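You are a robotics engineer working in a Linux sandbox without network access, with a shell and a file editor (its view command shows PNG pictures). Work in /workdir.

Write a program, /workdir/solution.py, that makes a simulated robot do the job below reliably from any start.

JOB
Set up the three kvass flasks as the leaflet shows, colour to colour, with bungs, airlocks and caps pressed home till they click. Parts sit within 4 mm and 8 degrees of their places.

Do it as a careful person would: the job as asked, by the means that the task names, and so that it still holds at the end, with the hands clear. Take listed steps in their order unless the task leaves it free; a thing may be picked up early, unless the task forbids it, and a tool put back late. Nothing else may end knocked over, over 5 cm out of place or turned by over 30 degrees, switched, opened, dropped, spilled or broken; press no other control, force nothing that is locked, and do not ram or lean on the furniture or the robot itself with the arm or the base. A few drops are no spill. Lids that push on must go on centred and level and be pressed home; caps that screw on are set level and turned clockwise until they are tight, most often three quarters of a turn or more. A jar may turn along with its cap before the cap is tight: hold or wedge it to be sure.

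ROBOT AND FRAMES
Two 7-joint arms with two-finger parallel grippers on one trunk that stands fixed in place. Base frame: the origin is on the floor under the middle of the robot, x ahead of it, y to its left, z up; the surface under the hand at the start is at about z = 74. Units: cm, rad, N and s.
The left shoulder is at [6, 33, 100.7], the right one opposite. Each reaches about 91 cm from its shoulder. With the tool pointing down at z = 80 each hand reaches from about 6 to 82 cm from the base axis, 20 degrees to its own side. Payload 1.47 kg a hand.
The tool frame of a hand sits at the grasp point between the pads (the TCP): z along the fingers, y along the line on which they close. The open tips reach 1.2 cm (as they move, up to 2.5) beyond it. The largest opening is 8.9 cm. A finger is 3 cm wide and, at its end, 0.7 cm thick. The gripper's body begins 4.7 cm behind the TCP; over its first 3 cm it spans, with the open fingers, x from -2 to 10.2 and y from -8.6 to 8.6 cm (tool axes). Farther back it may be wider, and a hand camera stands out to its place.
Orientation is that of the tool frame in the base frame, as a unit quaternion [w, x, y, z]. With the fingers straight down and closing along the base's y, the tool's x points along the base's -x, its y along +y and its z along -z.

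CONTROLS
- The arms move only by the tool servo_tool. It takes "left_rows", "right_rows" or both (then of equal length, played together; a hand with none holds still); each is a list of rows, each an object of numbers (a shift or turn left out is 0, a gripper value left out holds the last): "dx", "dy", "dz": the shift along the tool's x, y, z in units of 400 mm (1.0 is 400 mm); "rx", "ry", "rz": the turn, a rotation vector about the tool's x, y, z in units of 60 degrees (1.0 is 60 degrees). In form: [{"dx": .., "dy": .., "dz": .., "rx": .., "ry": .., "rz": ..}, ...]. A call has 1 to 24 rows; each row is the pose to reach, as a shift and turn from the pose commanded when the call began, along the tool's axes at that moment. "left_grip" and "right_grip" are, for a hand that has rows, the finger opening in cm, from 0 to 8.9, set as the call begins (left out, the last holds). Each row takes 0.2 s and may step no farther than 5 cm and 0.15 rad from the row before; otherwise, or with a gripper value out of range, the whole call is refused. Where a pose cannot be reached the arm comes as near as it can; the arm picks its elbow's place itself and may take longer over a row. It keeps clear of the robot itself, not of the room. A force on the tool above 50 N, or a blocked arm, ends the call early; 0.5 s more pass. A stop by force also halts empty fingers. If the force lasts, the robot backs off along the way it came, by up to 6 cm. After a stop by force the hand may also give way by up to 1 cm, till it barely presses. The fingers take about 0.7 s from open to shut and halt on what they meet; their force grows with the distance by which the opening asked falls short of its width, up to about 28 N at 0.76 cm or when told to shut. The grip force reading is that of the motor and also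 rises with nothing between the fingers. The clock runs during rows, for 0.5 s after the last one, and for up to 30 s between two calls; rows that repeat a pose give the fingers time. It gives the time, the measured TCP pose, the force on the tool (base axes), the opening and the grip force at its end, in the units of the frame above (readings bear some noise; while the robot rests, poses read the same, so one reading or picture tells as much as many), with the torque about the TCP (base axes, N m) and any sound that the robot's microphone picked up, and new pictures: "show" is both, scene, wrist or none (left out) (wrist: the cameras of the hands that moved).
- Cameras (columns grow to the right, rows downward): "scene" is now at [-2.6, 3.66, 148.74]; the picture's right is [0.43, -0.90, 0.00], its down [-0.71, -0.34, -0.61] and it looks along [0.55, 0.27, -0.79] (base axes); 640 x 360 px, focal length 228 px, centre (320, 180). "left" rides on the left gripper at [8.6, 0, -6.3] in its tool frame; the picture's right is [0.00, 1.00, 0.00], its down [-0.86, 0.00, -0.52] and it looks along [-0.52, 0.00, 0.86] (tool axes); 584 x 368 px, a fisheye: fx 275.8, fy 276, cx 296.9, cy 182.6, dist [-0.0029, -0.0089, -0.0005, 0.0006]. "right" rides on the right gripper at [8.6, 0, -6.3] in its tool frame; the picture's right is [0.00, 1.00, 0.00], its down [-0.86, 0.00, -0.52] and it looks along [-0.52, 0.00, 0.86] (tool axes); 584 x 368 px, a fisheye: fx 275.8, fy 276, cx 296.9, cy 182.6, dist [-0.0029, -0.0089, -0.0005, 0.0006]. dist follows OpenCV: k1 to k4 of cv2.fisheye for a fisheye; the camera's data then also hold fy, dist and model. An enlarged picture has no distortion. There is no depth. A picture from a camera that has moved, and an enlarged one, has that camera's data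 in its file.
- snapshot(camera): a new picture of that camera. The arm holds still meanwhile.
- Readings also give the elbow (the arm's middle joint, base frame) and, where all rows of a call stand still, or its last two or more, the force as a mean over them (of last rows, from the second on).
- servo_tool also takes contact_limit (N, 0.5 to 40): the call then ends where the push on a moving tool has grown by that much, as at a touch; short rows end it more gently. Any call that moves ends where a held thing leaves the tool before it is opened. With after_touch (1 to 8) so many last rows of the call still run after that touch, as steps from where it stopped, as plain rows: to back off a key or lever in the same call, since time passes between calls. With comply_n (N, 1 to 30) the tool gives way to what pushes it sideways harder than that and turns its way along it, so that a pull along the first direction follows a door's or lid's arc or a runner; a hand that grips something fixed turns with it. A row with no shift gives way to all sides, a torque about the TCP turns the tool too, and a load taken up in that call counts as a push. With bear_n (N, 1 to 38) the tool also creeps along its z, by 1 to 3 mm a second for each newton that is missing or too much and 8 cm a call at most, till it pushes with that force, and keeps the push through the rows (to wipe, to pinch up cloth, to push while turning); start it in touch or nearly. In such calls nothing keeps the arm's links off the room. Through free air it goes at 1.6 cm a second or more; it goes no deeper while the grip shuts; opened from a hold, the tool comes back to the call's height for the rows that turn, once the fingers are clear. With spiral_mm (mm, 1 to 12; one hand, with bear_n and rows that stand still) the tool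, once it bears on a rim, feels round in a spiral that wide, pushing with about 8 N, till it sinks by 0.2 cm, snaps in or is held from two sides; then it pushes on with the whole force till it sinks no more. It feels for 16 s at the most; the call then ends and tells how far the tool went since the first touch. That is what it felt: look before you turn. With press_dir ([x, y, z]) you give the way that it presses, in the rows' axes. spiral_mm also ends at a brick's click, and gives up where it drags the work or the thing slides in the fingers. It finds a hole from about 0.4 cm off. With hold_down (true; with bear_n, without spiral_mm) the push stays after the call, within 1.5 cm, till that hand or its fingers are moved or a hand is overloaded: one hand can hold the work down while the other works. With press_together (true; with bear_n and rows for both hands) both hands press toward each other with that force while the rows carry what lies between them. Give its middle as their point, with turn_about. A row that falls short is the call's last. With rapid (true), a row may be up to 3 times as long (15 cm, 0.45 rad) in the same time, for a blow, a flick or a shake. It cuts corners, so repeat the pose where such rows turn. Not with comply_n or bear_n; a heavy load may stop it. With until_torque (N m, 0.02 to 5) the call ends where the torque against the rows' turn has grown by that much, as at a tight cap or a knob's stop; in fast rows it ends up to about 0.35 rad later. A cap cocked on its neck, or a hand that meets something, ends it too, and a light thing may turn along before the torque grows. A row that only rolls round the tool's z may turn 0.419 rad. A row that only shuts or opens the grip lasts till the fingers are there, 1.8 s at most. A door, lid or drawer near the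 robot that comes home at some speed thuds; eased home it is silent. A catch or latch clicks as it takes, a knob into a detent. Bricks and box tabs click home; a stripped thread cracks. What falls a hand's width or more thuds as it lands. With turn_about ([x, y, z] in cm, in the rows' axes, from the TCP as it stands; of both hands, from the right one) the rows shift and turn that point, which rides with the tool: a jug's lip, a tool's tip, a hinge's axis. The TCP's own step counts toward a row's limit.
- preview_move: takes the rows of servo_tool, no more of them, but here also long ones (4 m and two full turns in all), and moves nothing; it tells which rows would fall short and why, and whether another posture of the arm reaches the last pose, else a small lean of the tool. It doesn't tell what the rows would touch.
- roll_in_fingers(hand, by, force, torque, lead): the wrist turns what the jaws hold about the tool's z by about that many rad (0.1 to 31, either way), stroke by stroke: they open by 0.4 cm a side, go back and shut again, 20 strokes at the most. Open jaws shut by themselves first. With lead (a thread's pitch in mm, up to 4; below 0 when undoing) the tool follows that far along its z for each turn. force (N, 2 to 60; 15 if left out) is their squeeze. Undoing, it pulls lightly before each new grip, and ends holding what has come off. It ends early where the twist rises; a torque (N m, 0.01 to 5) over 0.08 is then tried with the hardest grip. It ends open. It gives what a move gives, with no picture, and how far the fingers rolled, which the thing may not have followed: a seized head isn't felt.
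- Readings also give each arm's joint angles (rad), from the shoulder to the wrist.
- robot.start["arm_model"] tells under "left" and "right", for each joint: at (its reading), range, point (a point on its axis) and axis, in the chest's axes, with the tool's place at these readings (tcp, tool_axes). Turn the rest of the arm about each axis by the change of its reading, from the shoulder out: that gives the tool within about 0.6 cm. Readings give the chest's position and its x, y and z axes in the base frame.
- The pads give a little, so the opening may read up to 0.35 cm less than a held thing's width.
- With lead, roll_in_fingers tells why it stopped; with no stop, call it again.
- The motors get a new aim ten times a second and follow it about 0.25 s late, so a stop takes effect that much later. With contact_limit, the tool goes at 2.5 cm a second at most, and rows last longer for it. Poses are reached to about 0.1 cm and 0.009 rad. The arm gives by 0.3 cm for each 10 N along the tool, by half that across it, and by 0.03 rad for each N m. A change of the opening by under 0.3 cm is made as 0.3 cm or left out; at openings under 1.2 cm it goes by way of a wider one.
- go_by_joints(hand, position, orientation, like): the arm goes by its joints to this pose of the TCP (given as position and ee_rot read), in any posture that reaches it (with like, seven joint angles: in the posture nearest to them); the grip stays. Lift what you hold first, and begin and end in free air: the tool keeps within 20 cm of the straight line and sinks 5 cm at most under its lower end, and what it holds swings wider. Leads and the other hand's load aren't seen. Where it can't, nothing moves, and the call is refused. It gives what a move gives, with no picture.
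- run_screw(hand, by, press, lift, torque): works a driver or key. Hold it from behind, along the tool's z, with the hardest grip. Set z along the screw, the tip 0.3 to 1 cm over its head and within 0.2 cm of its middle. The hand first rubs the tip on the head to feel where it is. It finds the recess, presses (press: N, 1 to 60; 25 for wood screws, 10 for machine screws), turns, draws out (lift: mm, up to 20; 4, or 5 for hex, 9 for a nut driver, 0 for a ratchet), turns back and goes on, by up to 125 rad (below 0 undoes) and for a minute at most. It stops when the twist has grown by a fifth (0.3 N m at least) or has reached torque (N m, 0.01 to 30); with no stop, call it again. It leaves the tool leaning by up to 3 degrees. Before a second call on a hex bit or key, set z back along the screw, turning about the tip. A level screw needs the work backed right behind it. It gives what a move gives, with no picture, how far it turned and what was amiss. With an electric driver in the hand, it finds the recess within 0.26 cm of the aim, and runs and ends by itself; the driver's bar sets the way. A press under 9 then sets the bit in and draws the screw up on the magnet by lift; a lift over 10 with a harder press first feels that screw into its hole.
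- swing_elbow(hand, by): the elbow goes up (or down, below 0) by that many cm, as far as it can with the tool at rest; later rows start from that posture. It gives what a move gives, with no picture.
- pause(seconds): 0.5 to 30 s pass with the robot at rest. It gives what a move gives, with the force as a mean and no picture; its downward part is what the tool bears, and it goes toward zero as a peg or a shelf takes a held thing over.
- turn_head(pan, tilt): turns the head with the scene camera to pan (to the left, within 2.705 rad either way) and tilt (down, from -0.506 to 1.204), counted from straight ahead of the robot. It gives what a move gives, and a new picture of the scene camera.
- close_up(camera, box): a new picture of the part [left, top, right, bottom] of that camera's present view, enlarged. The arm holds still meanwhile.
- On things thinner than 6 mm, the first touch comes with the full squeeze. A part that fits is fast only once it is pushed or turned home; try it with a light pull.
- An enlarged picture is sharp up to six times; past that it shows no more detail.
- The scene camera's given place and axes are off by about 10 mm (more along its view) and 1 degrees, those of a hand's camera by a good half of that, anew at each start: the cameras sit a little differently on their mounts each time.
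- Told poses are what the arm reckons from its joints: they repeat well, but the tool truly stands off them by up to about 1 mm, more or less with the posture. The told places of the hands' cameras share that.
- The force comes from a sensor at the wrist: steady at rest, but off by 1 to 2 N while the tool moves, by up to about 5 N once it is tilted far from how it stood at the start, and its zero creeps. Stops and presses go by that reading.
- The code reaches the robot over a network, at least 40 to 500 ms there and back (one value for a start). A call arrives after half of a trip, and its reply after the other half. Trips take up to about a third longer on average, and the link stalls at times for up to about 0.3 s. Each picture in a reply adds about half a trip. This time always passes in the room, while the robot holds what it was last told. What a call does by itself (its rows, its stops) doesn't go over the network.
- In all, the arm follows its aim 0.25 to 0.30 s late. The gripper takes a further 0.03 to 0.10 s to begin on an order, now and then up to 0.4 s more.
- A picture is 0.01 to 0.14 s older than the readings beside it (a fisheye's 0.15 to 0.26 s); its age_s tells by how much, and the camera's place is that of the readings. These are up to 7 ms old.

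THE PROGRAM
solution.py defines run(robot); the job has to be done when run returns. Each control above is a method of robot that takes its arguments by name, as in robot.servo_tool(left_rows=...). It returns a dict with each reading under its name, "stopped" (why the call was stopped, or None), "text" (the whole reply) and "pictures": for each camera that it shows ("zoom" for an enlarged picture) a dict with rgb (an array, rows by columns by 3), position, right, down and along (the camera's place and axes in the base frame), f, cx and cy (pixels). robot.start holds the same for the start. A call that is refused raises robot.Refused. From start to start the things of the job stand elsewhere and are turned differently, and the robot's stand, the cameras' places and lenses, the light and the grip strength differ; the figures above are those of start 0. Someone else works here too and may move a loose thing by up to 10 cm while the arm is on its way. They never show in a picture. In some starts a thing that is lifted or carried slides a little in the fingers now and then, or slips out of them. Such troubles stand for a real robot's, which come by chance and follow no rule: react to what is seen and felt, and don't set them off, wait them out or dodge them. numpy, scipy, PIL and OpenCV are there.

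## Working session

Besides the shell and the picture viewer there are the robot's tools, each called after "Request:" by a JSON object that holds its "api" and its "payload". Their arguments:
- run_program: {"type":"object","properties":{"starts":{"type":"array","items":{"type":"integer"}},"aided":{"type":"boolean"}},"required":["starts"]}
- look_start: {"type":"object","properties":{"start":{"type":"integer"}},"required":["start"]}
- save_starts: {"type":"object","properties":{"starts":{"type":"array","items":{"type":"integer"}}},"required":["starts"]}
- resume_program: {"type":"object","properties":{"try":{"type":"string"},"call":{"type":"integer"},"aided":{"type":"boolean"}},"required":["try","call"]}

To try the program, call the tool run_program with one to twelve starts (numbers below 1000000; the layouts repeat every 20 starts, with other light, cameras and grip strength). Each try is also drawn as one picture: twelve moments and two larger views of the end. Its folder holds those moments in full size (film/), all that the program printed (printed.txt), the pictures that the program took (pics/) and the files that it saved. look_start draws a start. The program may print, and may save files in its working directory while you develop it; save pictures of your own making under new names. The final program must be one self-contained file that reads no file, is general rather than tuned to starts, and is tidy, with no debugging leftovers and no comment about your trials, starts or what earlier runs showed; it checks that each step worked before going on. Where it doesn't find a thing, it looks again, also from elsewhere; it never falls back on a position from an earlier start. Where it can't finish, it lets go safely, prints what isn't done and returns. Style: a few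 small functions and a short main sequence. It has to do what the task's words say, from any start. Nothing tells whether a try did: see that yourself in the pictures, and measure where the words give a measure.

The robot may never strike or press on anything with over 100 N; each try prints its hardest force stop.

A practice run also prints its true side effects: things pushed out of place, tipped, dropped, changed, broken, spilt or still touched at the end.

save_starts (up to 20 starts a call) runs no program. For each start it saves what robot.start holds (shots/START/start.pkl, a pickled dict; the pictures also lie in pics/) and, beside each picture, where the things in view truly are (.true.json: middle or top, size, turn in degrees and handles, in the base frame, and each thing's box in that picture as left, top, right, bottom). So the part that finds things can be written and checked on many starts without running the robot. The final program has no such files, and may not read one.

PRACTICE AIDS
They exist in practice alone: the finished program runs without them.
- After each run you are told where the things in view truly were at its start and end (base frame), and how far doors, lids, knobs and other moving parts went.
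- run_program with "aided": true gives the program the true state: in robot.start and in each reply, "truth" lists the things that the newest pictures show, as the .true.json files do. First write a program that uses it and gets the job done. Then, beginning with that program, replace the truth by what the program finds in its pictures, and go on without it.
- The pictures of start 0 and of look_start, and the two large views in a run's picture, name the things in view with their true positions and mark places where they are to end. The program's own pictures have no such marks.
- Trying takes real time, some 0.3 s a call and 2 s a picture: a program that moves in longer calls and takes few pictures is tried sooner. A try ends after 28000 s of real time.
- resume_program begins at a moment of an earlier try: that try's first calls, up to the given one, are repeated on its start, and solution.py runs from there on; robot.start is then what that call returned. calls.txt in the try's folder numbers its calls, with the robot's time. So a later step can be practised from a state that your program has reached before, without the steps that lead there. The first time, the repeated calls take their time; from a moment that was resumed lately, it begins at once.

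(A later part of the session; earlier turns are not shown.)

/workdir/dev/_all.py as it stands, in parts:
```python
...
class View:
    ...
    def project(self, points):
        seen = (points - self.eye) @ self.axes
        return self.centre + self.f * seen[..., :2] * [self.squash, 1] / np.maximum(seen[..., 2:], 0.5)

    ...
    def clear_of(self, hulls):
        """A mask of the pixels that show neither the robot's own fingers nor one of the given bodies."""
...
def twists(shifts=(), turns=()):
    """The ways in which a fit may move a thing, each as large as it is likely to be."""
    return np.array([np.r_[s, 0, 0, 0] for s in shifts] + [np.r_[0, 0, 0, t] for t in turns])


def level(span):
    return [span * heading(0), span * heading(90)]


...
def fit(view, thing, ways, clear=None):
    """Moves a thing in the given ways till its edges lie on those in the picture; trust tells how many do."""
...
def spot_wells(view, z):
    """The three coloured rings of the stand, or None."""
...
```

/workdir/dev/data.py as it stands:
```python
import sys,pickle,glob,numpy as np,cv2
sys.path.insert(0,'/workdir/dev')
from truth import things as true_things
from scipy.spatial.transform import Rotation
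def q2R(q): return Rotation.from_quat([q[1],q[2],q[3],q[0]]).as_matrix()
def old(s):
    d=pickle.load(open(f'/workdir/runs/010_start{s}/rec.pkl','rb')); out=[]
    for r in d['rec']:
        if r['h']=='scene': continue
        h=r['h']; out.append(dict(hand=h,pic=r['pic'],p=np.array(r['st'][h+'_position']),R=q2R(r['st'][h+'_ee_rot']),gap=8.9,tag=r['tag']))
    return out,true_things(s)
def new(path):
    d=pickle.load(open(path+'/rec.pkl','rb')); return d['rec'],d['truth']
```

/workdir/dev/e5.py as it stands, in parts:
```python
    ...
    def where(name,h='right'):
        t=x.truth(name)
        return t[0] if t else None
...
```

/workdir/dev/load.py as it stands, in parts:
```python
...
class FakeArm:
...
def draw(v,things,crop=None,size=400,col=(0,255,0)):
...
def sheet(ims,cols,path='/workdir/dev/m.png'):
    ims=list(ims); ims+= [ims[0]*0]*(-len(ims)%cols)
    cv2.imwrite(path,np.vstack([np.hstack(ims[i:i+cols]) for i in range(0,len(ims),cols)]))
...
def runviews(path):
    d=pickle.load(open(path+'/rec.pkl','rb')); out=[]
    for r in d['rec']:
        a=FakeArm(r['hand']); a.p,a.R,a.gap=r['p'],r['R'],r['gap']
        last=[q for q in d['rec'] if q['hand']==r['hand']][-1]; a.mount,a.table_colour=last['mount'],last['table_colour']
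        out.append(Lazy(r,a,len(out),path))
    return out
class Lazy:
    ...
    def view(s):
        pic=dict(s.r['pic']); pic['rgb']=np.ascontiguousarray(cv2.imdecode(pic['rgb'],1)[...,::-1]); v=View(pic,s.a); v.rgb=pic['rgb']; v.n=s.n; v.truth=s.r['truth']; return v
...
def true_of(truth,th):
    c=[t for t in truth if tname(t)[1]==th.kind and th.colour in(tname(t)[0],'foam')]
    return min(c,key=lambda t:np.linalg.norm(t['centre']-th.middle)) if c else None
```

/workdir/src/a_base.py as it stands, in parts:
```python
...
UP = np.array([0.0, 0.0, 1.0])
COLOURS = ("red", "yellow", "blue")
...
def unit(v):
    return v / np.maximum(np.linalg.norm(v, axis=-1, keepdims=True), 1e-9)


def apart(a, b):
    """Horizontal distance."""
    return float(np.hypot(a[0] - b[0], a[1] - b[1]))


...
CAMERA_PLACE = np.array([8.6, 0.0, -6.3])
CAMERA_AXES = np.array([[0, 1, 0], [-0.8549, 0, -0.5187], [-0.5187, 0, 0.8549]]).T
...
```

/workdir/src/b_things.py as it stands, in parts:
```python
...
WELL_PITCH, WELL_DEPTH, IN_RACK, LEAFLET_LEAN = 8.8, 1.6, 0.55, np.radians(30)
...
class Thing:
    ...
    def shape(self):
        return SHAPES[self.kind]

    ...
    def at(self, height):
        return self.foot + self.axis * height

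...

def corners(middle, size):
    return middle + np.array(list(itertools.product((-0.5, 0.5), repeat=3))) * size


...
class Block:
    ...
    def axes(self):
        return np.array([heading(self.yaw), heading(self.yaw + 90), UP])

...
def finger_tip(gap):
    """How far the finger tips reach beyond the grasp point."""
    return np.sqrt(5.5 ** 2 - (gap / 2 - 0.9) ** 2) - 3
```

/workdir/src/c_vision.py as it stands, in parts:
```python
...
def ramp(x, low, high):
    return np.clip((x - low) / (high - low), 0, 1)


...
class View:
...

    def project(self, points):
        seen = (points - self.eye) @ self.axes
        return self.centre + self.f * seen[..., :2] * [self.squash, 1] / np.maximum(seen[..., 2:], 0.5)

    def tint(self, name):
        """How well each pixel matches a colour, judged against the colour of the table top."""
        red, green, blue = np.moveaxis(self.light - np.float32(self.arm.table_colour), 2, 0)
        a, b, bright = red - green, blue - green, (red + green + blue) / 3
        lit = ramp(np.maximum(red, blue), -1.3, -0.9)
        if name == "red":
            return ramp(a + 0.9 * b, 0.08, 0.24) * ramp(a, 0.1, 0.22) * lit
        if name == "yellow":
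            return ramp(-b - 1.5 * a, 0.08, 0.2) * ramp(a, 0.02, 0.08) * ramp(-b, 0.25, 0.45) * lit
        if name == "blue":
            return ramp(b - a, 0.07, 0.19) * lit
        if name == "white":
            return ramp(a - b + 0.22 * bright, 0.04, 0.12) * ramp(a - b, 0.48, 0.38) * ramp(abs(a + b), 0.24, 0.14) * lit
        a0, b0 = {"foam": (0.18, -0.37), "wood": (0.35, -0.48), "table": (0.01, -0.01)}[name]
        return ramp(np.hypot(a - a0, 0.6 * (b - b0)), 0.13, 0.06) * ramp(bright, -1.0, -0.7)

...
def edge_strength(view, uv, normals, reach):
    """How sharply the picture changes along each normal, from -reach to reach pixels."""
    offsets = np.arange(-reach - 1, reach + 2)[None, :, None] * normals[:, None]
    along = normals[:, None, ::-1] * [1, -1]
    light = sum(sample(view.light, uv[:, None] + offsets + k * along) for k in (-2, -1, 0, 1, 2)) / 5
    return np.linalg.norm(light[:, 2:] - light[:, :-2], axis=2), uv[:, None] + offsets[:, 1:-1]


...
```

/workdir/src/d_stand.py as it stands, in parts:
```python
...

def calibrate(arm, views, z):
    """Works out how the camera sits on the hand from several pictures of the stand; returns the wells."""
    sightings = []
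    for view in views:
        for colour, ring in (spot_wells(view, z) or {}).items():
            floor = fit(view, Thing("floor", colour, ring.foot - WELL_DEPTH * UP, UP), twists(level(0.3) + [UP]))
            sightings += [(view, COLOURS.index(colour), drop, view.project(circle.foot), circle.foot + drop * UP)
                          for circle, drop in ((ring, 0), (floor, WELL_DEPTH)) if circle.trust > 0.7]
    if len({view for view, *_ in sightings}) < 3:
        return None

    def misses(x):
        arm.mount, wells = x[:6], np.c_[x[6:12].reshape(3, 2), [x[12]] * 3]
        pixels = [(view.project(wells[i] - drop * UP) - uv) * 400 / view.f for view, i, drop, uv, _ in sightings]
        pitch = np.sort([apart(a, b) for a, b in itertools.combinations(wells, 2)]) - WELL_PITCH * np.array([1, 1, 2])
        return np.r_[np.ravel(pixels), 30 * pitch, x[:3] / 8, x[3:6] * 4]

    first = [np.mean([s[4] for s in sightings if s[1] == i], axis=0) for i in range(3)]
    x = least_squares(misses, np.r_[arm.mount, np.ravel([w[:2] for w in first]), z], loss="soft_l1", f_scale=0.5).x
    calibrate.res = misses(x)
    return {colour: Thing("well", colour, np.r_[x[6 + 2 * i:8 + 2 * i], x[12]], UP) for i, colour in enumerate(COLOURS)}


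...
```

```bash
cd /workdir/dev && grep -h calibrate ../runs/01[23]*/log.txt; cat > t4.py <<'E'
from load import *
import glob
out={}
for run in sorted(glob.glob('/workdir/runs/01[23]*')):
    V=runviews(run)
    for h in('left','right'):
        S=[];N=[]
        for L in V:
            if L.r['hand']!=h: continue
            if L.r['clock']<95 and not L.fits:
                v=L.view(); m=v.arm.mount; v.arm.mount=np.zeros(6)
                for c,ring in (spot_wells(v,76.9) or {}).items():
                    fl=fit(v,Thing('floor',c,ring.foot-1.6*UP,UP),twists(level(.3)+[UP]))
                    for circ,drop in((ring,0),(fl,1.6)): S.append((L.n,v.p,v.R,v.f,v.centre,COLOURS.index(c),drop,v.project(circ.foot),circ.trust,np.linalg.norm(circ.foot-v.eye)))
                v.arm.mount=m
            for w,i,o,ways in L.fits:
                if w=='pick' and o.kind in('bung','cap','flask') and o.trust>.4:
                    v=L.view(); t=true_of(v.truth,o); o2=fit(v,o,twists(level(.3)+[.5*UP]),v.clear_of([]))
                    k=7.3 if o.kind=='flask' else 1.8
                    if t and o2.trust>.6: N.append((v.p,v.R,v.f,v.centre,np.array(t['centre'])+UP*(k-o.shape.height/2),v.project(o2.at(k)),np.linalg.norm(o2.at(k)-v.eye)))
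        out[run[-10:],h]=(S,N)
pickle.dump(out,open('cal.pkl','wb'))
E
python3 t4.py; cat > t5.py <<'E'
from load import *
D=pickle.load(open('cal.pkl','rb'))
def proj(p,R,f,c,x,P):
    eye=p+R@(CAMERA_PLACE+x[:3]); s=(P-eye)@(R@CAMERA_AXES@Rotation.from_rotvec(x[3:6]).as_matrix()); return c+f*s[:2]/s[2],np.linalg.norm(s)
def cal(S,zw,sw,free_f=False,minT=.7):
    S=[s for s in S if s[8]>minT]
    def r(x):
        W=np.c_[x[6:12].reshape(3,2),[x[12]]*3]; k=1+x[13]; e=[];sz=[]
        for n,p,R,f,c,i,drop,uv,tr,dist in S:
            u,d=proj(p,R,f*k,c,x,W[i]-drop*UP); e+=list((u-uv)*400/f)
            if not drop: sz.append(sw*(d/k-dist))
        pitch=np.sort([apart(a,b) for a,b in itertools.combinations(W,2)])-8.8*np.array([1,1,2])
        return np.r_[e,sz,30*pitch,x[:3]/8,x[3:6]*4,zw*(x[12]-76.9),x[13]*(1 if free_f else 1e4)]
    W0=[]
    for i in range(3):
        n,p,R,f,c,_,drop,uv,tr,dist=[s for s in S if s[5]==i and s[6]==0][0]; W0+=list((p+R@CAMERA_PLACE+R@CAMERA_AXES@unit(np.r_[(uv-c)/f,1])*dist)[:2])
    o=least_squares(r,np.r_[np.zeros(6),W0,76.9,0],loss='soft_l1',f_scale=.5); return o.x,r(o.x)[:2*len(S)],S
def score(x,N):
    E=[]
    for p,R,f,c,P,uv,dist in N:
        eye=p+R@(CAMERA_PLACE+x[:3]); ray=R@CAMERA_AXES@Rotation.from_rotvec(x[3:6]).as_matrix()@unit(np.r_[(uv-c)/f/(1+x[13]),1])
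        on=eye+ray*(P[2]-eye[2])/ray[2]; E.append([*((on-P)@R)[:2],dist*(1+x[13])-np.linalg.norm(on-eye)])
    return np.median(E,0) if E else None
if __name__=='__main__':
  for k,(S,N) in D.items():
    print(k,'views',sorted({s[0] for s in S}),len(N))
    for a in((0,0),(10,0),(10,0,True)):
        x,r,_=cal(S,*a); print('   ',a,x[:6]*[1,1,1,100,100,100],'z %.2f f %.3f rms %.2f'%(x[12],x[13],r.std()),score(x,N))
E
python3 t5.py
```

```text
  46.9 calibrate left [ 0.73  0.28  0.08 -0.36 -0.8   0.53] rms 0.21 n 69 [45.18 10.27 76.82] (1.2s)
  86.2 calibrate right [-0.27 -0.05  0.24  0.12 -0.85  1.08] rms 0.15 n 57 [45.22 10.27 76.93] (0.9s)
  46.6 calibrate left [ 0.62  0.91  0.42  1.03  0.25 -0.6 ] rms 0.23 n 67 [51.99  2.72 76.89]
  82.6 calibrate right [-0.09  0.65 -0.84 -0.28 -0.65 -0.14] rms 0.17 n 57 [52.    2.69 76.87]
  52.5 calibrate left [ 0.29  0.33  0.17  0.71  1.14 -0.56] rms 0.17 n 69 [56.05 14.66 76.96]
  99.4 calibrate right [ 0.33  0.47  0.77  0.18  0.08 -1.25] rms 0.15 n 57 [56.   14.62 76.9 ]
  44.3 calibrate left [ 0.54  0.33  0.37  0.58  0.27 -1.06] rms 0.21 n 57 [58.11 10.45 77.17]
  82.3 calibrate right [-0.15 -0.1   0.98 -0.22 -0.56  0.52] rms 0.33 n 57 [58.07 10.4  76.8 ]
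  46.8 calibrate left [-0.24  0.02 -0.    0.09  1.69  0.07] rms 0.15 n 69 [45.48  8.05 77.  ]
  87.7 calibrate right [ 0.79  0.53 -0.95 -0.46 -1.54 -1.52] rms 0.48 n 57 [45.64  8.09 76.74]
('012_start0', 'left') views [0, 1, 4, 5, 6] 11
    (0, 0) [ 0.73  0.28  0.08 -0.36 -0.8   0.53] z 76.82 f 0.000 rms 0.21 [ 0.12 -0.04  0.28]
    (10, 0) [ 0.67  0.26  0.02 -0.17 -0.76  0.57] z 76.86 f 0.000 rms 0.22 [ 0.08 -0.05  0.22]
    (10, 0, True) [ 0.71  0.26 -0.1  -0.11 -0.76  0.57] z 76.86 f 0.003 rms 0.22 [ 0.06 -0.05  0.16]
('012_start0', 'right') views [7, 10, 11, 12] 10
    (0, 0) [-0.27 -0.05  0.24  0.12 -0.85  1.08] z 76.93 f -0.000 rms 0.15 [-0.04 -0.02  0.05]
    (10, 0) [-0.26 -0.05  0.26  0.07 -0.83  1.11] z 76.91 f -0.000 rms 0.16 [-0.01 -0.02  0.07]
    (10, 0, True) [-0.44 -0.02  0.69 -0.1  -0.93  1.1 ] z 76.92 f -0.013 rms 0.15 [ 0.14 -0.    0.39]
('013_start1', 'left') views [0, 1, 4, 5, 6] 8
    (0, 0) [ 0.62  0.91  0.42  1.03  0.25 -0.6 ] z 76.89 f 0.000 rms 0.23 [0.05 0.09 0.11]
    (10, 0) [ 0.61  0.91  0.42  1.05  0.25 -0.59] z 76.90 f 0.000 rms 0.23 [0.04 0.09 0.11]
    (10, 0, True) [ 0.62  0.91  0.39  1.06  0.25 -0.59] z 76.90 f 0.001 rms 0.23 [0.04 0.09 0.09]
('013_start1', 'right') views [7, 10, 11, 12] 11
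    (0, 0) [-0.09  0.65 -0.84 -0.28 -0.65 -0.14] z 76.87 f -0.000 rms 0.17 [-0.05  0.03  0.12]
    (10, 0) [-0.12  0.66 -0.86 -0.21 -0.65 -0.16] z 76.89 f -0.000 rms 0.17 [-0.07  0.03  0.1 ]
    (10, 0, True) [-0.14  0.66 -0.81 -0.23 -0.66 -0.16] z 76.89 f -0.001 rms 0.17 [-0.07  0.04  0.14]
('013_start2', 'left') views [0, 1, 4, 5, 6] 19
    (0, 0) [ 0.29  0.33  0.17  0.71  1.14 -0.56] z 76.96 f 0.000 rms 0.17 [0.06 0.03 0.13]
    (10, 0) [ 0.33  0.34  0.22  0.59  1.09 -0.6 ] z 76.93 f 0.000 rms 0.17 [0.11 0.03 0.19]
    (10, 0, True) [ 0.46  0.34  0.    0.6   1.09 -0.59] z 76.93 f 0.007 rms 0.17 [0.09 0.03 0.06]
('013_start2', 'right') views [7, 10, 11] 0
    (0, 0) [ 0.35  0.54  0.62  0.23 -0.08 -0.91] z 77.06 f 0.000 rms 0.11 None
    (10, 0) [ 0.46  0.43  0.79 -0.13  0.18 -1.18] z 76.91 f 0.000 rms 0.13 None
    (10, 0, True) [ 0.47  0.43  0.77 -0.13  0.19 -1.17] z 76.91 f 0.001 rms 0.13 None
('013_start3', 'left') views [0, 1, 4, 5] 17
    (0, 0) [ 0.54  0.33  0.37  0.58  0.27 -1.06] z 77.17 f -0.000 rms 0.21 [-0.09 -0.05 -0.27]
    (10, 0) [ 0.34  0.46  0.51  1.    0.   -0.85] z 76.96 f -0.000 rms 0.26 [-0.11  0.05 -0.09]
    (10, 0, True) [ 0.13  0.47  0.84  1.06  0.02 -0.84] z 76.96 f -0.010 rms 0.25 [-0.09  0.06  0.15]
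('013_start3', 'right') views [7, 10, 11, 12] 0
    (0, 0) [-0.15 -0.1   0.98 -0.22 -0.56  0.52] z 76.80 f 0.000 rms 0.33 None
    (10, 0) [-0.25 -0.08  0.9   0.06 -0.6   0.49] z 76.85 f 0.000 rms 0.33 None
    (10, 0, True) [-0.03 -0.16  0.34  0.35 -0.38  0.54] z 76.84 f 0.018 rms 0.32 None
('013_start4', 'left') views [0, 1, 4, 5, 6] 10
    (0, 0) [-0.24  0.02 -0.    0.09  1.69  0.07] z 77.00 f 0.000 rms 0.15 [ 0.03 -0.05  0.07]
    (10, 0) [-0.17  0.04  0.07 -0.11  1.64  0.02] z 76.95 f 0.000 rms 0.16 [ 0.1  -0.05  0.13]
    (10, 0, True) [-0.03  0.04 -0.32  0.09  1.62  0.02] z 76.95 f 0.011 rms 0.16 [ 0.05 -0.05 -0.11]
('013_start4', 'right') views [7, 10, 11, 12] 6
    (0, 0) [ 0.79  0.53 -0.95 -0.46 -1.54 -1.52] z 76.74 f 0.000 rms 0.48 [0.22 0.22 0.36]
    (10, 0) [ 0.68  0.57 -1.05 -0.18 -1.63 -1.63] z 76.81 f 0.000 rms 0.50 [0.1  0.24 0.28]
    (10, 0, True) [ 0.81  0.55 -1.32 -0.08 -1.56 -1.62] z 76.81 f 0.008 rms 0.50 [0.05 0.22 0.09]
```

```bash
cd /workdir/dev && cat > t1.py <<'E'
from load import *
ims=[]
for run,n in (('013_start1',10),('013_start4',11),('012_start0',1)):
    V=runviews('/workdir/runs/'+run); v=V[n].view(); print(v.size,v.f,v.gap)
    P=[]
    z=finger_tip(v.gap)
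    for s in(-1,1):
        y=s*v.gap/2
        P+=[(x,y,z) for x in np.linspace(-1.5,1.5,11)]+[(x,y,z-d) for x in(-1.5,1.5) for d in np.linspace(0,3,11)]+[(1.5,y+s*d,z) for d in np.linspace(0,.7,4)]
    P=v.p+np.array(P)@v.R.T
    ims+=[draw(v,[P],None,450),draw(v,[P],(v.p+v.R@[0,-4.5,0],3.2),450),draw(v,[P],(v.p+v.R@[0,4.5,0],3.2),450)]
sheet(ims,3)
E
python3 t1.py
```

```text
(584, 584) 528.6 8.88
(584, 584) 547.6 8.88
(584, 584) 381.9 8.89
```

View /workdir/dev/m.png

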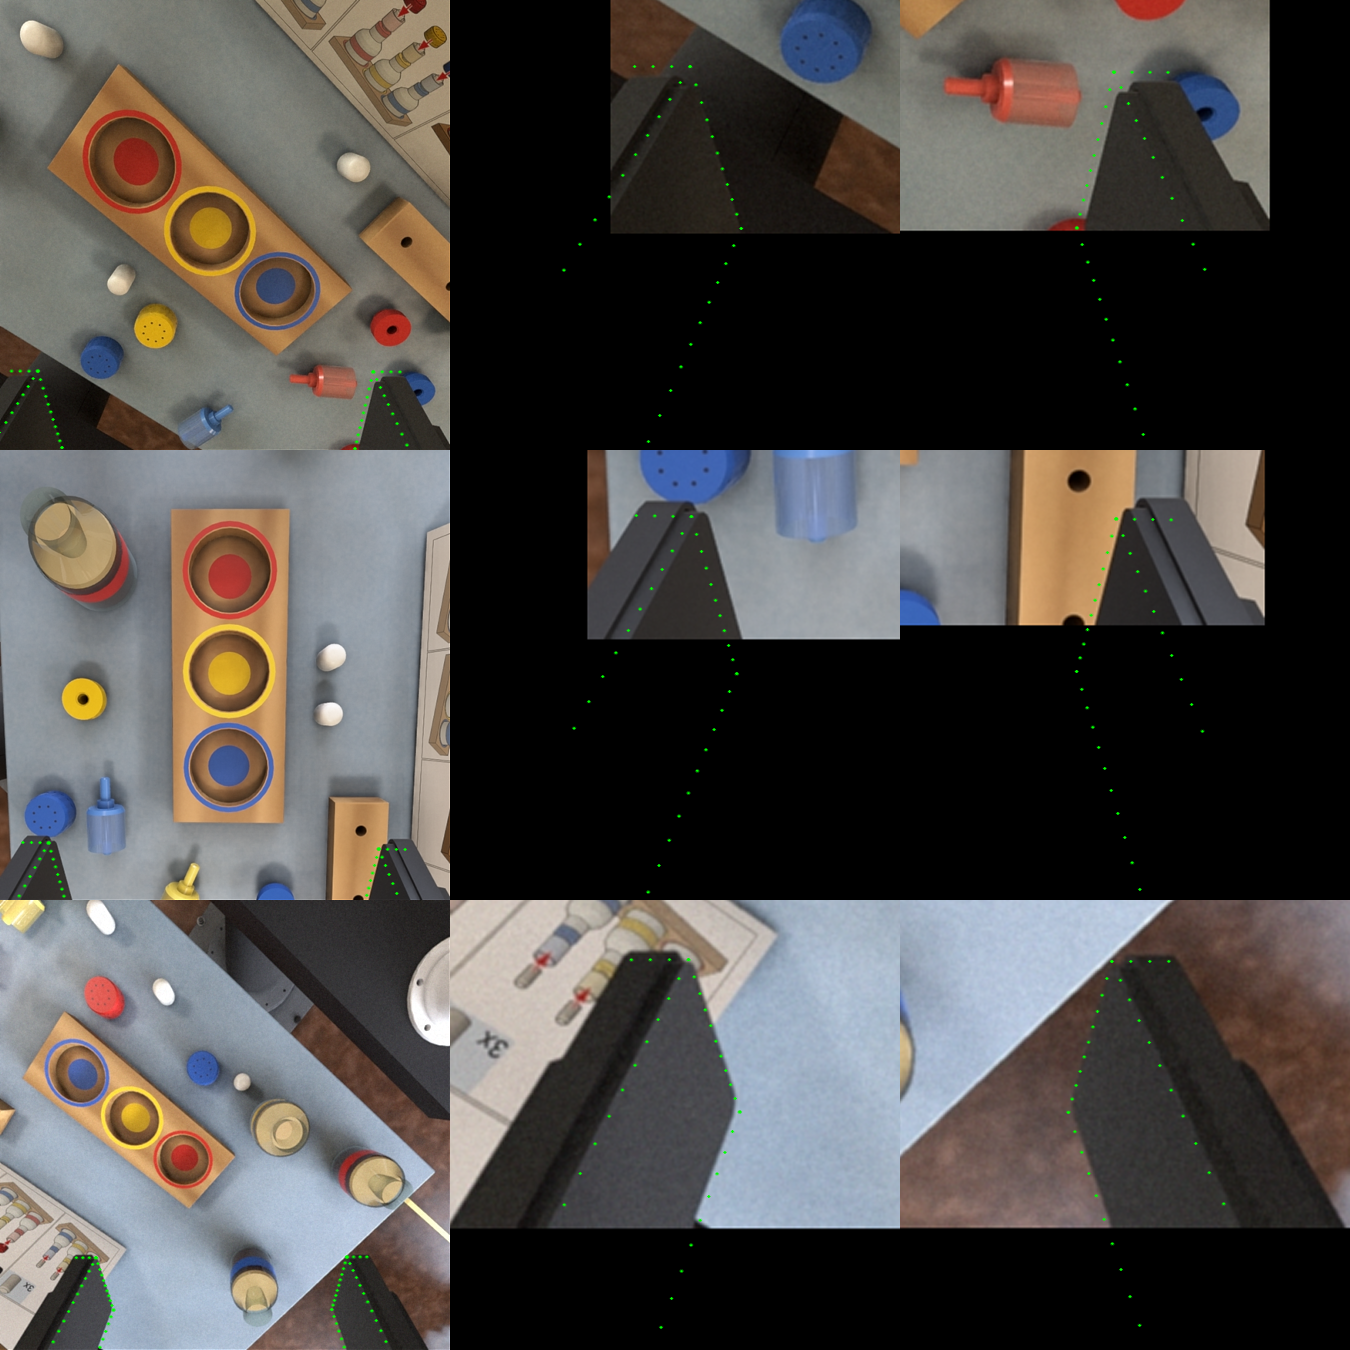

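```bash
cd /workdir && python3 - <<'E'
def sub(path,a,b):
    s=open(path).read(); assert s.count(a)==1,(path,a); open(path,'w').write(s.replace(a,b))
sub('src/b_things.py','''def corners(middle, size):''','''# Straight edges in the outline of an open finger, in the tool frame: from the pad's face outward, from the tip on.
FINGER_EDGES = [((1.0, 0, 0), (-1.3, 0, 0)), ((-1.5, 0, -0.3), (-1.5, 0, -2.0)),
                ((1.5, 0.25, 0.05), (1.5, 0.6, 0.05)), ((1.5, 0.72, -0.3), (1.5, 0.72, -1.6))]


@dataclass(eq=False)
class Fingers:
    """The hand's own fingers, as a thing that can be fitted to a picture."""
    middle: np.ndarray
    R: np.ndarray
    gap: float
    kind: str = "fingers"
    colour: str = "black"
    trust: float = 0.0

    def moved(self, shift, turn):
        return replace(self, middle=self.middle + shift, R=Rotation.from_rotvec(turn).as_matrix() @ self.R)

    def edges(self, eye):
        lines = np.array([np.linspace(a, b, 12) for a, b in FINGER_EDGES]) + [0, self.gap / 2, finger_tip(self.gap)]
        lines = np.vstack([lines, lines * [1, -1, 1]]) @ self.R.T
        return self.middle + lines.reshape(-1, 3), unit(np.gradient(lines, axis=1)).reshape(-1, 3)


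def corners(middle, size):''')
sub('src/c_vision.py','''        if name == "white":''','''        if name == "black":
            return ramp(bright, -0.3, -0.7)
        if name == "white":''')
E
cd dev; cat > t6.py <<'E'
from load import *
import glob
from t5 import D,cal
C={}
for run in sorted(glob.glob('/workdir/runs/01[23]*')):
    V=runviews(run)
    for h in('left','right'):
        vs=[L.view() for L in V if L.r['hand']==h and L.r['clock']<100 and not L.fits]
        x=cal(D[run[-10:],h][0],10,0)[0]
        for v in vs: v.arm.mount=x[:6]
        C[run[-10:],h]=vs
def ff(v):
    w=twists(.7*v.R.T,[.02*v.axes[:,2]]); return fit(v,fit(v,Fingers(v.p,v.R,v.gap),w),w/4)
for it in range(3):
    O=[];S=[]
    for k,vs in C.items():
        F=[ff(v) for v in vs]; good=[(v,f) for v,f in zip(vs,F) if f.trust>.7 and v.f<450]
        if it==2: print(k,' '.join('%.2f'%f.trust for f in F),*[(f.middle-v.p)@v.R for v,f in zip(vs,F) if f.trust>.7][:5])
        for v,f in good:
            P,T=f.edges(0); uv=v.project(P); n=unit(v.project(P+.01*T)-uv)[:,::-1]*[1,-1]
            st,_=edge_strength(v,uv,n,6); pk=1+st[:,1:-1].argmax(1); r=np.arange(len(pk)); a,b,c=st[r,pk-1],st[r,pk],st[r,pk+1]
            miss=pk-6+(a-c)/np.minimum(2*(a-2*b+c),-1e-6)
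            dirs=np.array([[0,0,1],[-1,0,0],[0,0,1],[0,1,0],[0,0,1],[-1,0,0],[0,0,1],[0,-1,0]]).repeat(12,0)@f.R.T
            sl=((v.project(P+.01*dirs)-uv)*n).sum(1)*100
            O.append(np.where((b>.2)&(uv[:,1]<575),miss/sl,np.nan).reshape(2,4,12)); S.append((f.middle-v.p)@v.R)
    O=np.nanmedian(np.array(O),axis=(0,1)); print(O, np.mean(S,0))
    E=np.array(M.FINGER_EDGES,float)
    for i,(d,g) in enumerate((([0,0,1],.5),([-1,0,0],1),([0,0,1],1),([0,1,0],1))):
        p=np.polyfit(np.linspace(0,1,12),np.nan_to_num(O[i]),1) if i==3 else [0,np.nanmedian(O[i])]
        if i: E[i,0]+=np.array(d)*p[1]; E[i,1]+=np.array(d)*(p[0]+p[1])
    M.FINGER_EDGES[:]=E.round(2).tolist(); print(M.FINGER_EDGES)
E
python3 t6.py 2>&1 | grep -v Warn | tail -24
```

```text
 [-0.02 -0.01 -0.02 -0.02 -0.02 -0.02 -0.02 -0.03 -0.02 -0.03 -0.02 -0.03]
 [-0.01 -0.01 -0.01 -0.01 -0.01 -0.01 -0.01 -0.01 -0.01 -0.01 -0.01 -0.01]
 [ 0.    0.    0.    0.    0.    0.    0.    0.    0.01  0.01  0.01  0.07]] [ 0.1   0.05 -0.19]
[[[1.0, 0.0, 0.0], [-1.3, 0.0, 0.0]], [[-1.48, 0.0, -0.3], [-1.48, 0.0, -2.0]], [[1.5, 0.25, 0.04], [1.5, 0.6, 0.04]], [[1.5, 0.72, -0.3], [1.5, 0.75, -1.6]]]
[[ 0.05  0.05  0.05  0.05  0.05  0.05  0.05  0.05  0.05  0.05  0.05  0.  ]
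 [-0.02 -0.02 -0.02 -0.02 -0.02 -0.02 -0.02 -0.03 -0.02 -0.03 -0.03 -0.03]
 [-0.01 -0.01 -0.01 -0.01 -0.01 -0.01 -0.01 -0.01 -0.01 -0.01 -0.01 -0.01]
 [ 0.02  0.02  0.02  0.02  0.01  0.01  0.01  0.01  0.    0.    0.    0.06]] [ 0.06  0.07 -0.16]
[[[1.0, 0.0, 0.0], [-1.3, 0.0, 0.0]], [[-1.46, 0.0, -0.3], [-1.46, 0.0, -2.0]], [[1.5, 0.25, 0.03], [1.5, 0.6, 0.03]], [[1.5, 0.74, -0.3], [1.5, 0.76, -1.6]]]
('012_start0', 'left') 0.83 0.94 0.96 0.90 0.84 1.00 0.91 [ 0.04 -0.01 -0.05] [ 0.05 -0.   -0.05] [ 0.05 -0.   -0.06] [ 0.03 -0.01 -0.04] [-0.01 -0.03 -0.02]
('012_start0', 'right') 0.91 0.95 0.90 0.73 1.00 0.90 [ 0.06 -0.05 -0.1 ] [ 0.08 -0.05 -0.11] [ 0.05 -0.06 -0.1 ] [-0.44  0.22  0.34] [ 0.02 -0.05 -0.07]
('013_start1', 'left') 0.95 0.93 0.94 0.96 0.00 0.00 0.00 [ 0.01  0.13 -0.2 ] [ 0.01  0.13 -0.2 ] [ 0.01  0.12 -0.2 ] [ 0.01  0.12 -0.2 ]
('013_start1', 'right') 0.93 0.95 0.97 0.90 0.98 0.96 [-0.08  0.05 -0.18] [-0.07  0.05 -0.18] [-0.08  0.05 -0.17] [-0.11  0.07 -0.13] [-0.1   0.06 -0.14]
('013_start2', 'left') 0.96 0.92 0.96 0.94 0.92 0.90 0.00 [ 0.16  0.06 -0.12] [ 0.17  0.06 -0.11] [ 0.17  0.06 -0.12] [ 0.16  0.06 -0.11] [ 0.17  0.08 -0.13]
('013_start2', 'right') 0.94 0.96 0.94 0.00 0.00 0.00 [ 0.23  0.03 -0.14] [ 0.25  0.02 -0.13] [ 0.22  0.03 -0.13]
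('013_start3', 'left') 0.97 0.94 0.98 0.91 0.00 0.00 0.00 [-0.12  0.1  -0.2 ] [-0.12  0.1  -0.2 ] [-0.12  0.1  -0.21] [-0.12  0.09 -0.2 ]
('013_start3', 'right') 0.95 0.96 0.98 0.00 0.00 0.00 [-0.04  0.33 -0.2 ] [-0.03  0.32 -0.21] [-0.04  0.33 -0.2 ]
('013_start4', 'left') 0.98 0.94 0.96 0.99 0.95 0.97 0.00 [ 0.09 -0.1  -0.23] [ 0.09 -0.1  -0.23] [ 0.09 -0.11 -0.24] [ 0.09 -0.11 -0.23] [ 0.07 -0.1  -0.2 ]
('013_start4', 'right') 0.85 0.91 0.96 0.99 0.98 0.93 [0.1  0.18 0.03] [0.11 0.17 0.02] [0.1  0.17 0.02] [0.11 0.18 0.04] [0.1  0.18 0.03]
[[ 0.03  0.03  0.03  0.03  0.03  0.03  0.03  0.03  0.02  0.03  0.02 -0.01]
 [-0.02 -0.02 -0.02 -0.02 -0.02 -0.02 -0.02 -0.02 -0.02 -0.03 -0.02 -0.02]
 [-0.01 -0.01 -0.01 -0.01 -0.01 -0.01 -0.01 -0.01 -0.01 -0.01 -0.01 -0.01]
 [ 0.01  0.01  0.01  0.01  0.01  0.01  0.01  0.    0.    0.    0.    0.06]] [ 0.05  0.06 -0.14]
[[[1.0, 0.0, 0.0], [-1.3, 0.0, 0.0]], [[-1.44, 0.0, -0.3], [-1.44, 0.0, -2.0]], [[1.5, 0.25, 0.02], [1.5, 0.6, 0.02]], [[1.5, 0.75, -0.3], [1.5, 0.78, -1.6]]]
```

```bash
cd /workdir && python3 - <<'E'
def sub(path,a,b):
    s=open(path).read(); assert s.count(a)==1,(path,a); open(path,'w').write(s.replace(a,b))
def between(path,a,b,new):
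    s=open(path).read(); i=s.index(a); j=s.index(b,i) if b else len(s); open(path,'w').write(s[:i]+new+s[j:])
between('src/b_things.py','FINGER_EDGES = ','\n\n@dataclass','''FINGER_EDGES = [((1.0, 0, -0.05), (-1.3, 0, -0.05)), ((-1.44, 0, -0.4), (-1.44, 0, -2.1)),
                ((1.5, 0.25, -0.06), (1.5, 0.6, -0.06)), ((1.5, 0.75, -0.4), (1.5, 0.76, -1.5))]
''')
sub('src/c_vision.py','''    def project(self, points):
        seen = (points - self.eye) @ self.axes
''','''    def from_eye(self, points):
        return (points - self.eye) @ self.axes

    def project(self, points):
        seen = self.from_eye(points)
''')
between('src/d_stand.py','def calibrate(',None,'''def spot_fingers(view):
    ways = twists(0.7 * view.R.T, [0.02 * view.axes[:, 2]])
    return fit(view, fit(view, Fingers(view.p, view.R, view.gap), ways), ways / 4)


def calibrate(arm, views, z):
    """Works out how the camera sits on the hand from several pictures of the stand and the fingers; returns the wells."""
    sightings = []
    for view in views:
        for colour, ring in (spot_wells(view, z) or {}).items():
            floor = fit(view, Thing("floor", colour, ring.foot - WELL_DEPTH * UP, UP), twists(level(0.3) + [UP]))
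            sightings += [(view, COLOURS.index(colour), drop, view.project(circle.foot), circle.foot + drop * UP)
                          for circle, drop in ((ring, 0), (floor, WELL_DEPTH)) if circle.trust > 0.7]
    fingers = [view.from_eye(seen.middle) for view in views if (seen := spot_fingers(view)).trust > 0.8]
    if len({view for view, *_ in sightings}) < 3 or not fingers:
        return None

    def misses(x):
        arm.mount, wells = x[:6], np.c_[x[6:12].reshape(3, 2), [x[12]] * 3]
        pixels = [(view.project(wells[i] - drop * UP) - uv) * 400 / view.f for view, i, drop, uv, _ in sightings]
        pitch = np.sort([apart(a, b) for a, b in itertools.combinations(wells, 2)]) - WELL_PITCH * np.array([1, 1, 2])
        return np.r_[np.ravel(pixels), 10 * pitch, 100 * (views[0].from_eye(views[0].p) - np.median(fingers, axis=0))]

    first = [np.mean([s[4] for s in sightings if s[1] == i], axis=0) for i in range(3)]
    x = least_squares(misses, np.r_[arm.mount, np.ravel([w[:2] for w in first]), z], loss="soft_l1", f_scale=0.5).x
    arm.mount = x[:6]
    calibrate.res = misses(x)
    return {colour: Thing("well", colour, np.r_[x[6 + 2 * i:8 + 2 * i], x[12]], UP) for i, colour in enumerate(COLOURS)}
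''')
E
cd dev; cat > t6.py <<'E'
from load import *
import glob
from t5 import D,score
A=[]
for run in sorted(glob.glob('/workdir/runs/01[23]*')):
    V=runviews(run)
    for h in('left','right'):
        vs=[L.view() for L in V if L.r['hand']==h and L.r['clock']<100 and not L.fits]
        a=FakeArm(h); a.table_colour=vs[0].arm.table_colour
        for v in vs: v.arm=a
        w=calibrate(a,vs,76.9); tr=[t for t in vs[-2].truth if 'stand' in t['name']][0]['centre']
        s=score(np.r_[a.mount,np.zeros(8)],D[run[-10:],h][1]); print(run[-10:],h,a.mount*[1,1,1,100,100,100],'rms %.2f'%calibrate.res[:-6].std(),w['yellow'].foot-tr-[0,0,1.5],s)
        if s is not None: A.append(s)
print(np.mean(A,0),np.std(A,0))
E
python3 t6.py
```

```text
012_start0 left [ 0.61  0.25 -0.02 -0.01 -0.72  0.58] rms 0.22 [ 0.07 -0.02 -0.04] [ 0.03 -0.06  0.19]
012_start0 right [-0.32 -0.01  0.28  0.23 -0.95  1.12] rms 0.17 [ 0.12 -0.03  0.  ] [-0.04  0.01  0.11]
013_start1 left [ 0.6   0.75  0.54  1.    0.61 -0.61] rms 0.29 [ 0.    0.02 -0.07] [0.1  0.02 0.24]
013_start1 right [-0.01  0.57 -0.74 -0.53 -0.43 -0.09] rms 0.18 [ 0.   -0.01 -0.05] [ 0.04 -0.01  0.24]
013_start2 left [ 0.13  0.3   0.22  1.04  1.19 -0.55] rms 0.21 [0.04 0.06 0.04] [0.02 0.01 0.2 ]
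013_start2 right [ 0.19  0.41  0.79  0.51  0.23 -1.16] rms 0.18 [-0.    0.02 -0.  ] None
013_start3 left [ 0.49  0.34  0.68  0.49  0.26 -0.84] rms 0.31 [-0.01 -0.06  0.03] [ 0.04 -0.03  0.08]Traceback (most recent call last):
  File "/workdir/dev/t6.py", line 12, in <module>
    s=score(np.r_[a.mount,np.zeros(8)],D[run[-10:],h][1]); print(run[-10:],h,a.mount*[1,1,1,100,100,100],'rms %.2f'%calibrate.res[:-6].std(),w['yellow'].foot-tr-[0,0,1.5],s)
                                                                                                                                             ~^^^^^^^^^^
TypeError: 'NoneType' object is not subscriptable
```

```bash
cd /workdir && python3 - <<'E'
def sub(path,a,b):
    s=open(path).read(); assert s.count(a)==1,(path,a); open(path,'w').write(s.replace(a,b))
def between(path,a,b,new):
    s=open(path).read(); i=s.index(a); j=s.index(b,i) if b else len(s); open(path,'w').write(s[:i]+new+s[j:])
between('src/b_things.py','FINGER_EDGES = ','\n\n@dataclass','''FINGER_EDGES = [((1.0, 0.06, -0.05), (-1.3, 0.06, -0.05)), ((-1.44, 0.06, -0.4), (-1.44, 0.06, -2.1)),
                ((1.5, 0.3, -0.06), (1.5, 0.65, -0.06)), ((1.5, 0.81, -0.4), (1.5, 0.82, -1.5))]
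''')
sub('src/d_stand.py','''    ways = twists(0.7 * view.R.T, [0.02 * view.axes[:, 2]])
    return fit(view, fit(view, Fingers(view.p, view.R, view.gap), ways), ways / 4)
''','''    ways, roll = 1.1 * view.axes.T, [0.02 * view.axes[:, 2]]
    tries = [fit(view, Fingers(view.p + ways[2] * far, view.R, view.gap), twists(ways)) for far in (-1, 0, 1)]
    return fit(view, max(tries, key=lambda seen: seen.trust), twists(ways / 4, roll))
''')
E
cd dev; python3 t6.py
```

```text
012_start0 left [ 0.73  0.25 -0.1  -0.24 -0.71  0.59] rms 0.26 [ 0.07 -0.02 -0.01] [ 0.04 -0.06  0.07]
012_start0 right [-0.22 -0.01  0.2   0.03 -0.94  1.05] rms 0.14 [ 0.12 -0.03  0.03] [-0.02  0.01 -0.02]
013_start1 left [ 0.71  0.77  0.47  0.79  0.57 -0.55] rms 0.23 [-0.    0.02 -0.05] [0.11 0.02 0.14]
013_start1 right [ 0.1   0.57 -0.84 -0.73 -0.44 -0.19] rms 0.20 [-0.01 -0.01 -0.01] [ 0.05 -0.01  0.07]
013_start2 left [ 0.23  0.31  0.14  0.85  1.19 -0.54] rms 0.17 [0.04 0.06 0.07] [0.02 0.01 0.1 ]
013_start2 right [ 0.29  0.41  0.72  0.3   0.22 -1.19] rms 0.15 [0.   0.03 0.01] None
013_start3 left [ 0.6   0.34  0.61  0.28  0.25 -0.95] rms 0.27 [ 0.01 -0.06  0.11] [ 0.06 -0.04 -0.02]
013_start3 right [-0.12 -0.51  0.98 -0.25  0.4   0.78] rms 0.41 [-0.05 -0.07 -0.07] None
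013_start4 left [-0.17  0.23  0.13 -0.15  1.17 -0.07] rms 0.18 [-0.02  0.04  0.07] [0.14 0.06 0.2 ]
013_start4 right [ 0.67  0.31 -1.3   0.09 -1.12 -1.48] rms 0.56 [ 0.11  0.11 -0.06] [-0.05  0.07 -0.02]
[0.04 0.01 0.07] [0.06 0.04 0.08]
```

```bash
cd /workdir && grep -h -B2 -A1 "spiral" runs/013_start[23]/log.txt | sed 's/elbz [0-9.]* //' | cut -c1-150; grep -h "choose.*airlock\|'contact_limit': 4\|'bear_n': 8" runs/013_start1/log.txt | sed 's/elbz [0-9.]* //' | cut -c1-130 | sed -n 9,20p; grep -h "snap" runs/013*/log.txt | grep -o "bear_n': [0-9.]*\|contact_limit" | sort | uniq -c
```

```text
 478.0    l {'contact_limit': 4} [54.62 22.42 93.24] F [-0.4, 0.2, -2.6] gap 3.57 ["stopped in row 5 (left hand): touch; the commanded pose now lies o
 479.7    l {'bear_n': 8} [54.63 22.38 92.39] F [0.1, 0.3, -2.9] gap 3.57 []
 497.9    l {'bear_n': 8, 'spiral_mm': 3} [54.66 22.51 91.28] F [1.8, -0.7, 4.1] gap 3.57 ['the left tool went since the first touch: [-0.03, 0.09, -0
 497.9 insert 
--
 436.9    l {'contact_limit': 4} [57.51  9.59 94.28] F [-0.4, -0.4, 0.2] gap 3.52 ["stopped in row 5 (left hand): touch; the commanded pose now lies o
 438.4    l {'bear_n': 8} [57.51  9.61 92.96] F [-0.4, -0.6, 0.5] gap 3.52 []
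 455.8    l {'bear_n': 8, 'spiral_mm': 3} [57.73  9.59 92.5 ] F [-4.7, 0.6, 8.8] gap 3.52 ['the left tool went since the first touch: [0.19, 0.04, 0.0
 455.8 insert 
--
 500.0    l {'contact_limit': 4} [58.29  0.76 93.54] F [-0.7, -0.5, 0.4] gap 3.56 ["stopped in row 5 (left hand): touch; the commanded pose now lies o
 501.5    l {'bear_n': 8} [58.23  0.81 92.36] F [-0.5, -0.4, 0.7] gap 3.56 []
 519.1    l {'bear_n': 8, 'spiral_mm': 3} [58.41  0.79 91.71] F [-6.7, -0.5, 11.0] gap 3.56 ['the left tool went since the first touch: [0.13, 0.01, 0
 519.1 insert 
 376.7    r {'contact_limit': 4} [51.81 -6.08 90.87] F [0.3, -0.1, 0.6] gap 0.0 ["stopped in row 9 (right hand): touch; the comman
 387.0 choose == red airlock right grasp [ 47.95 -19.76  76.96] y-55 p-45 put [51.44 12.15 92.16] y-30 p45 
 419.3    r {'contact_limit': 4} [51.45 12.09 92.23] F [-0.5, 0.4, 0.4] gap 3.52 ["stopped in row 12 (right hand): touch; the comm
 430.2 choose == yellow airlock right grasp [ 59.49 -25.3   80.46] y-60 p33 put [51.44  2.93 92.02] y-30 p32 
 461.3    r {'contact_limit': 4} [51.33  3.25 92.18] F [0.4, -0.6, 1.0] gap 3.47 ["stopped in row 11 (right hand): touch; the comm
 478.7 choose == blue airlock left grasp [ 31.25 -11.4   76.96] y170 p-45 put [50.74 -6.71 92.16] y30 p45 
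 521.1    l {'contact_limit': 4} [50.73 -6.64 92.21] F [-0.6, 2.2, 1.6] gap 3.61 ["stopped in row 12 (left hand): touch; the comma
 562.9    l {'contact_limit': 4} [52.49 11.4  95.87] F [0.8, 0.1, -0.4] gap 2.07 []
 595.7    l {'contact_limit': 4} [52.19  2.85 95.9 ] F [0.6, -0.1, 0.0] gap 2.05 []
 639.9    r {'contact_limit': 4} [51.7  -6.04 95.83] F [0.8, -0.2, 0.1] gap 2.07 []
 676.7    r {'contact_limit': 4} [52.15 11.38 95.5 ] F [0.8, -0.4, 0.2] gap 4.16 ["stopped in row 10 (right hand): touch; the comm
 716.5    r {'contact_limit': 4} [52.07  2.81 95.48] F [0.8, 0.0, 1.2] gap 4.28 ["stopped in row 10 (right hand): touch; the comma
     18 bear_n': 20
      9 bear_n': 27
      7 bear_n': 33
```

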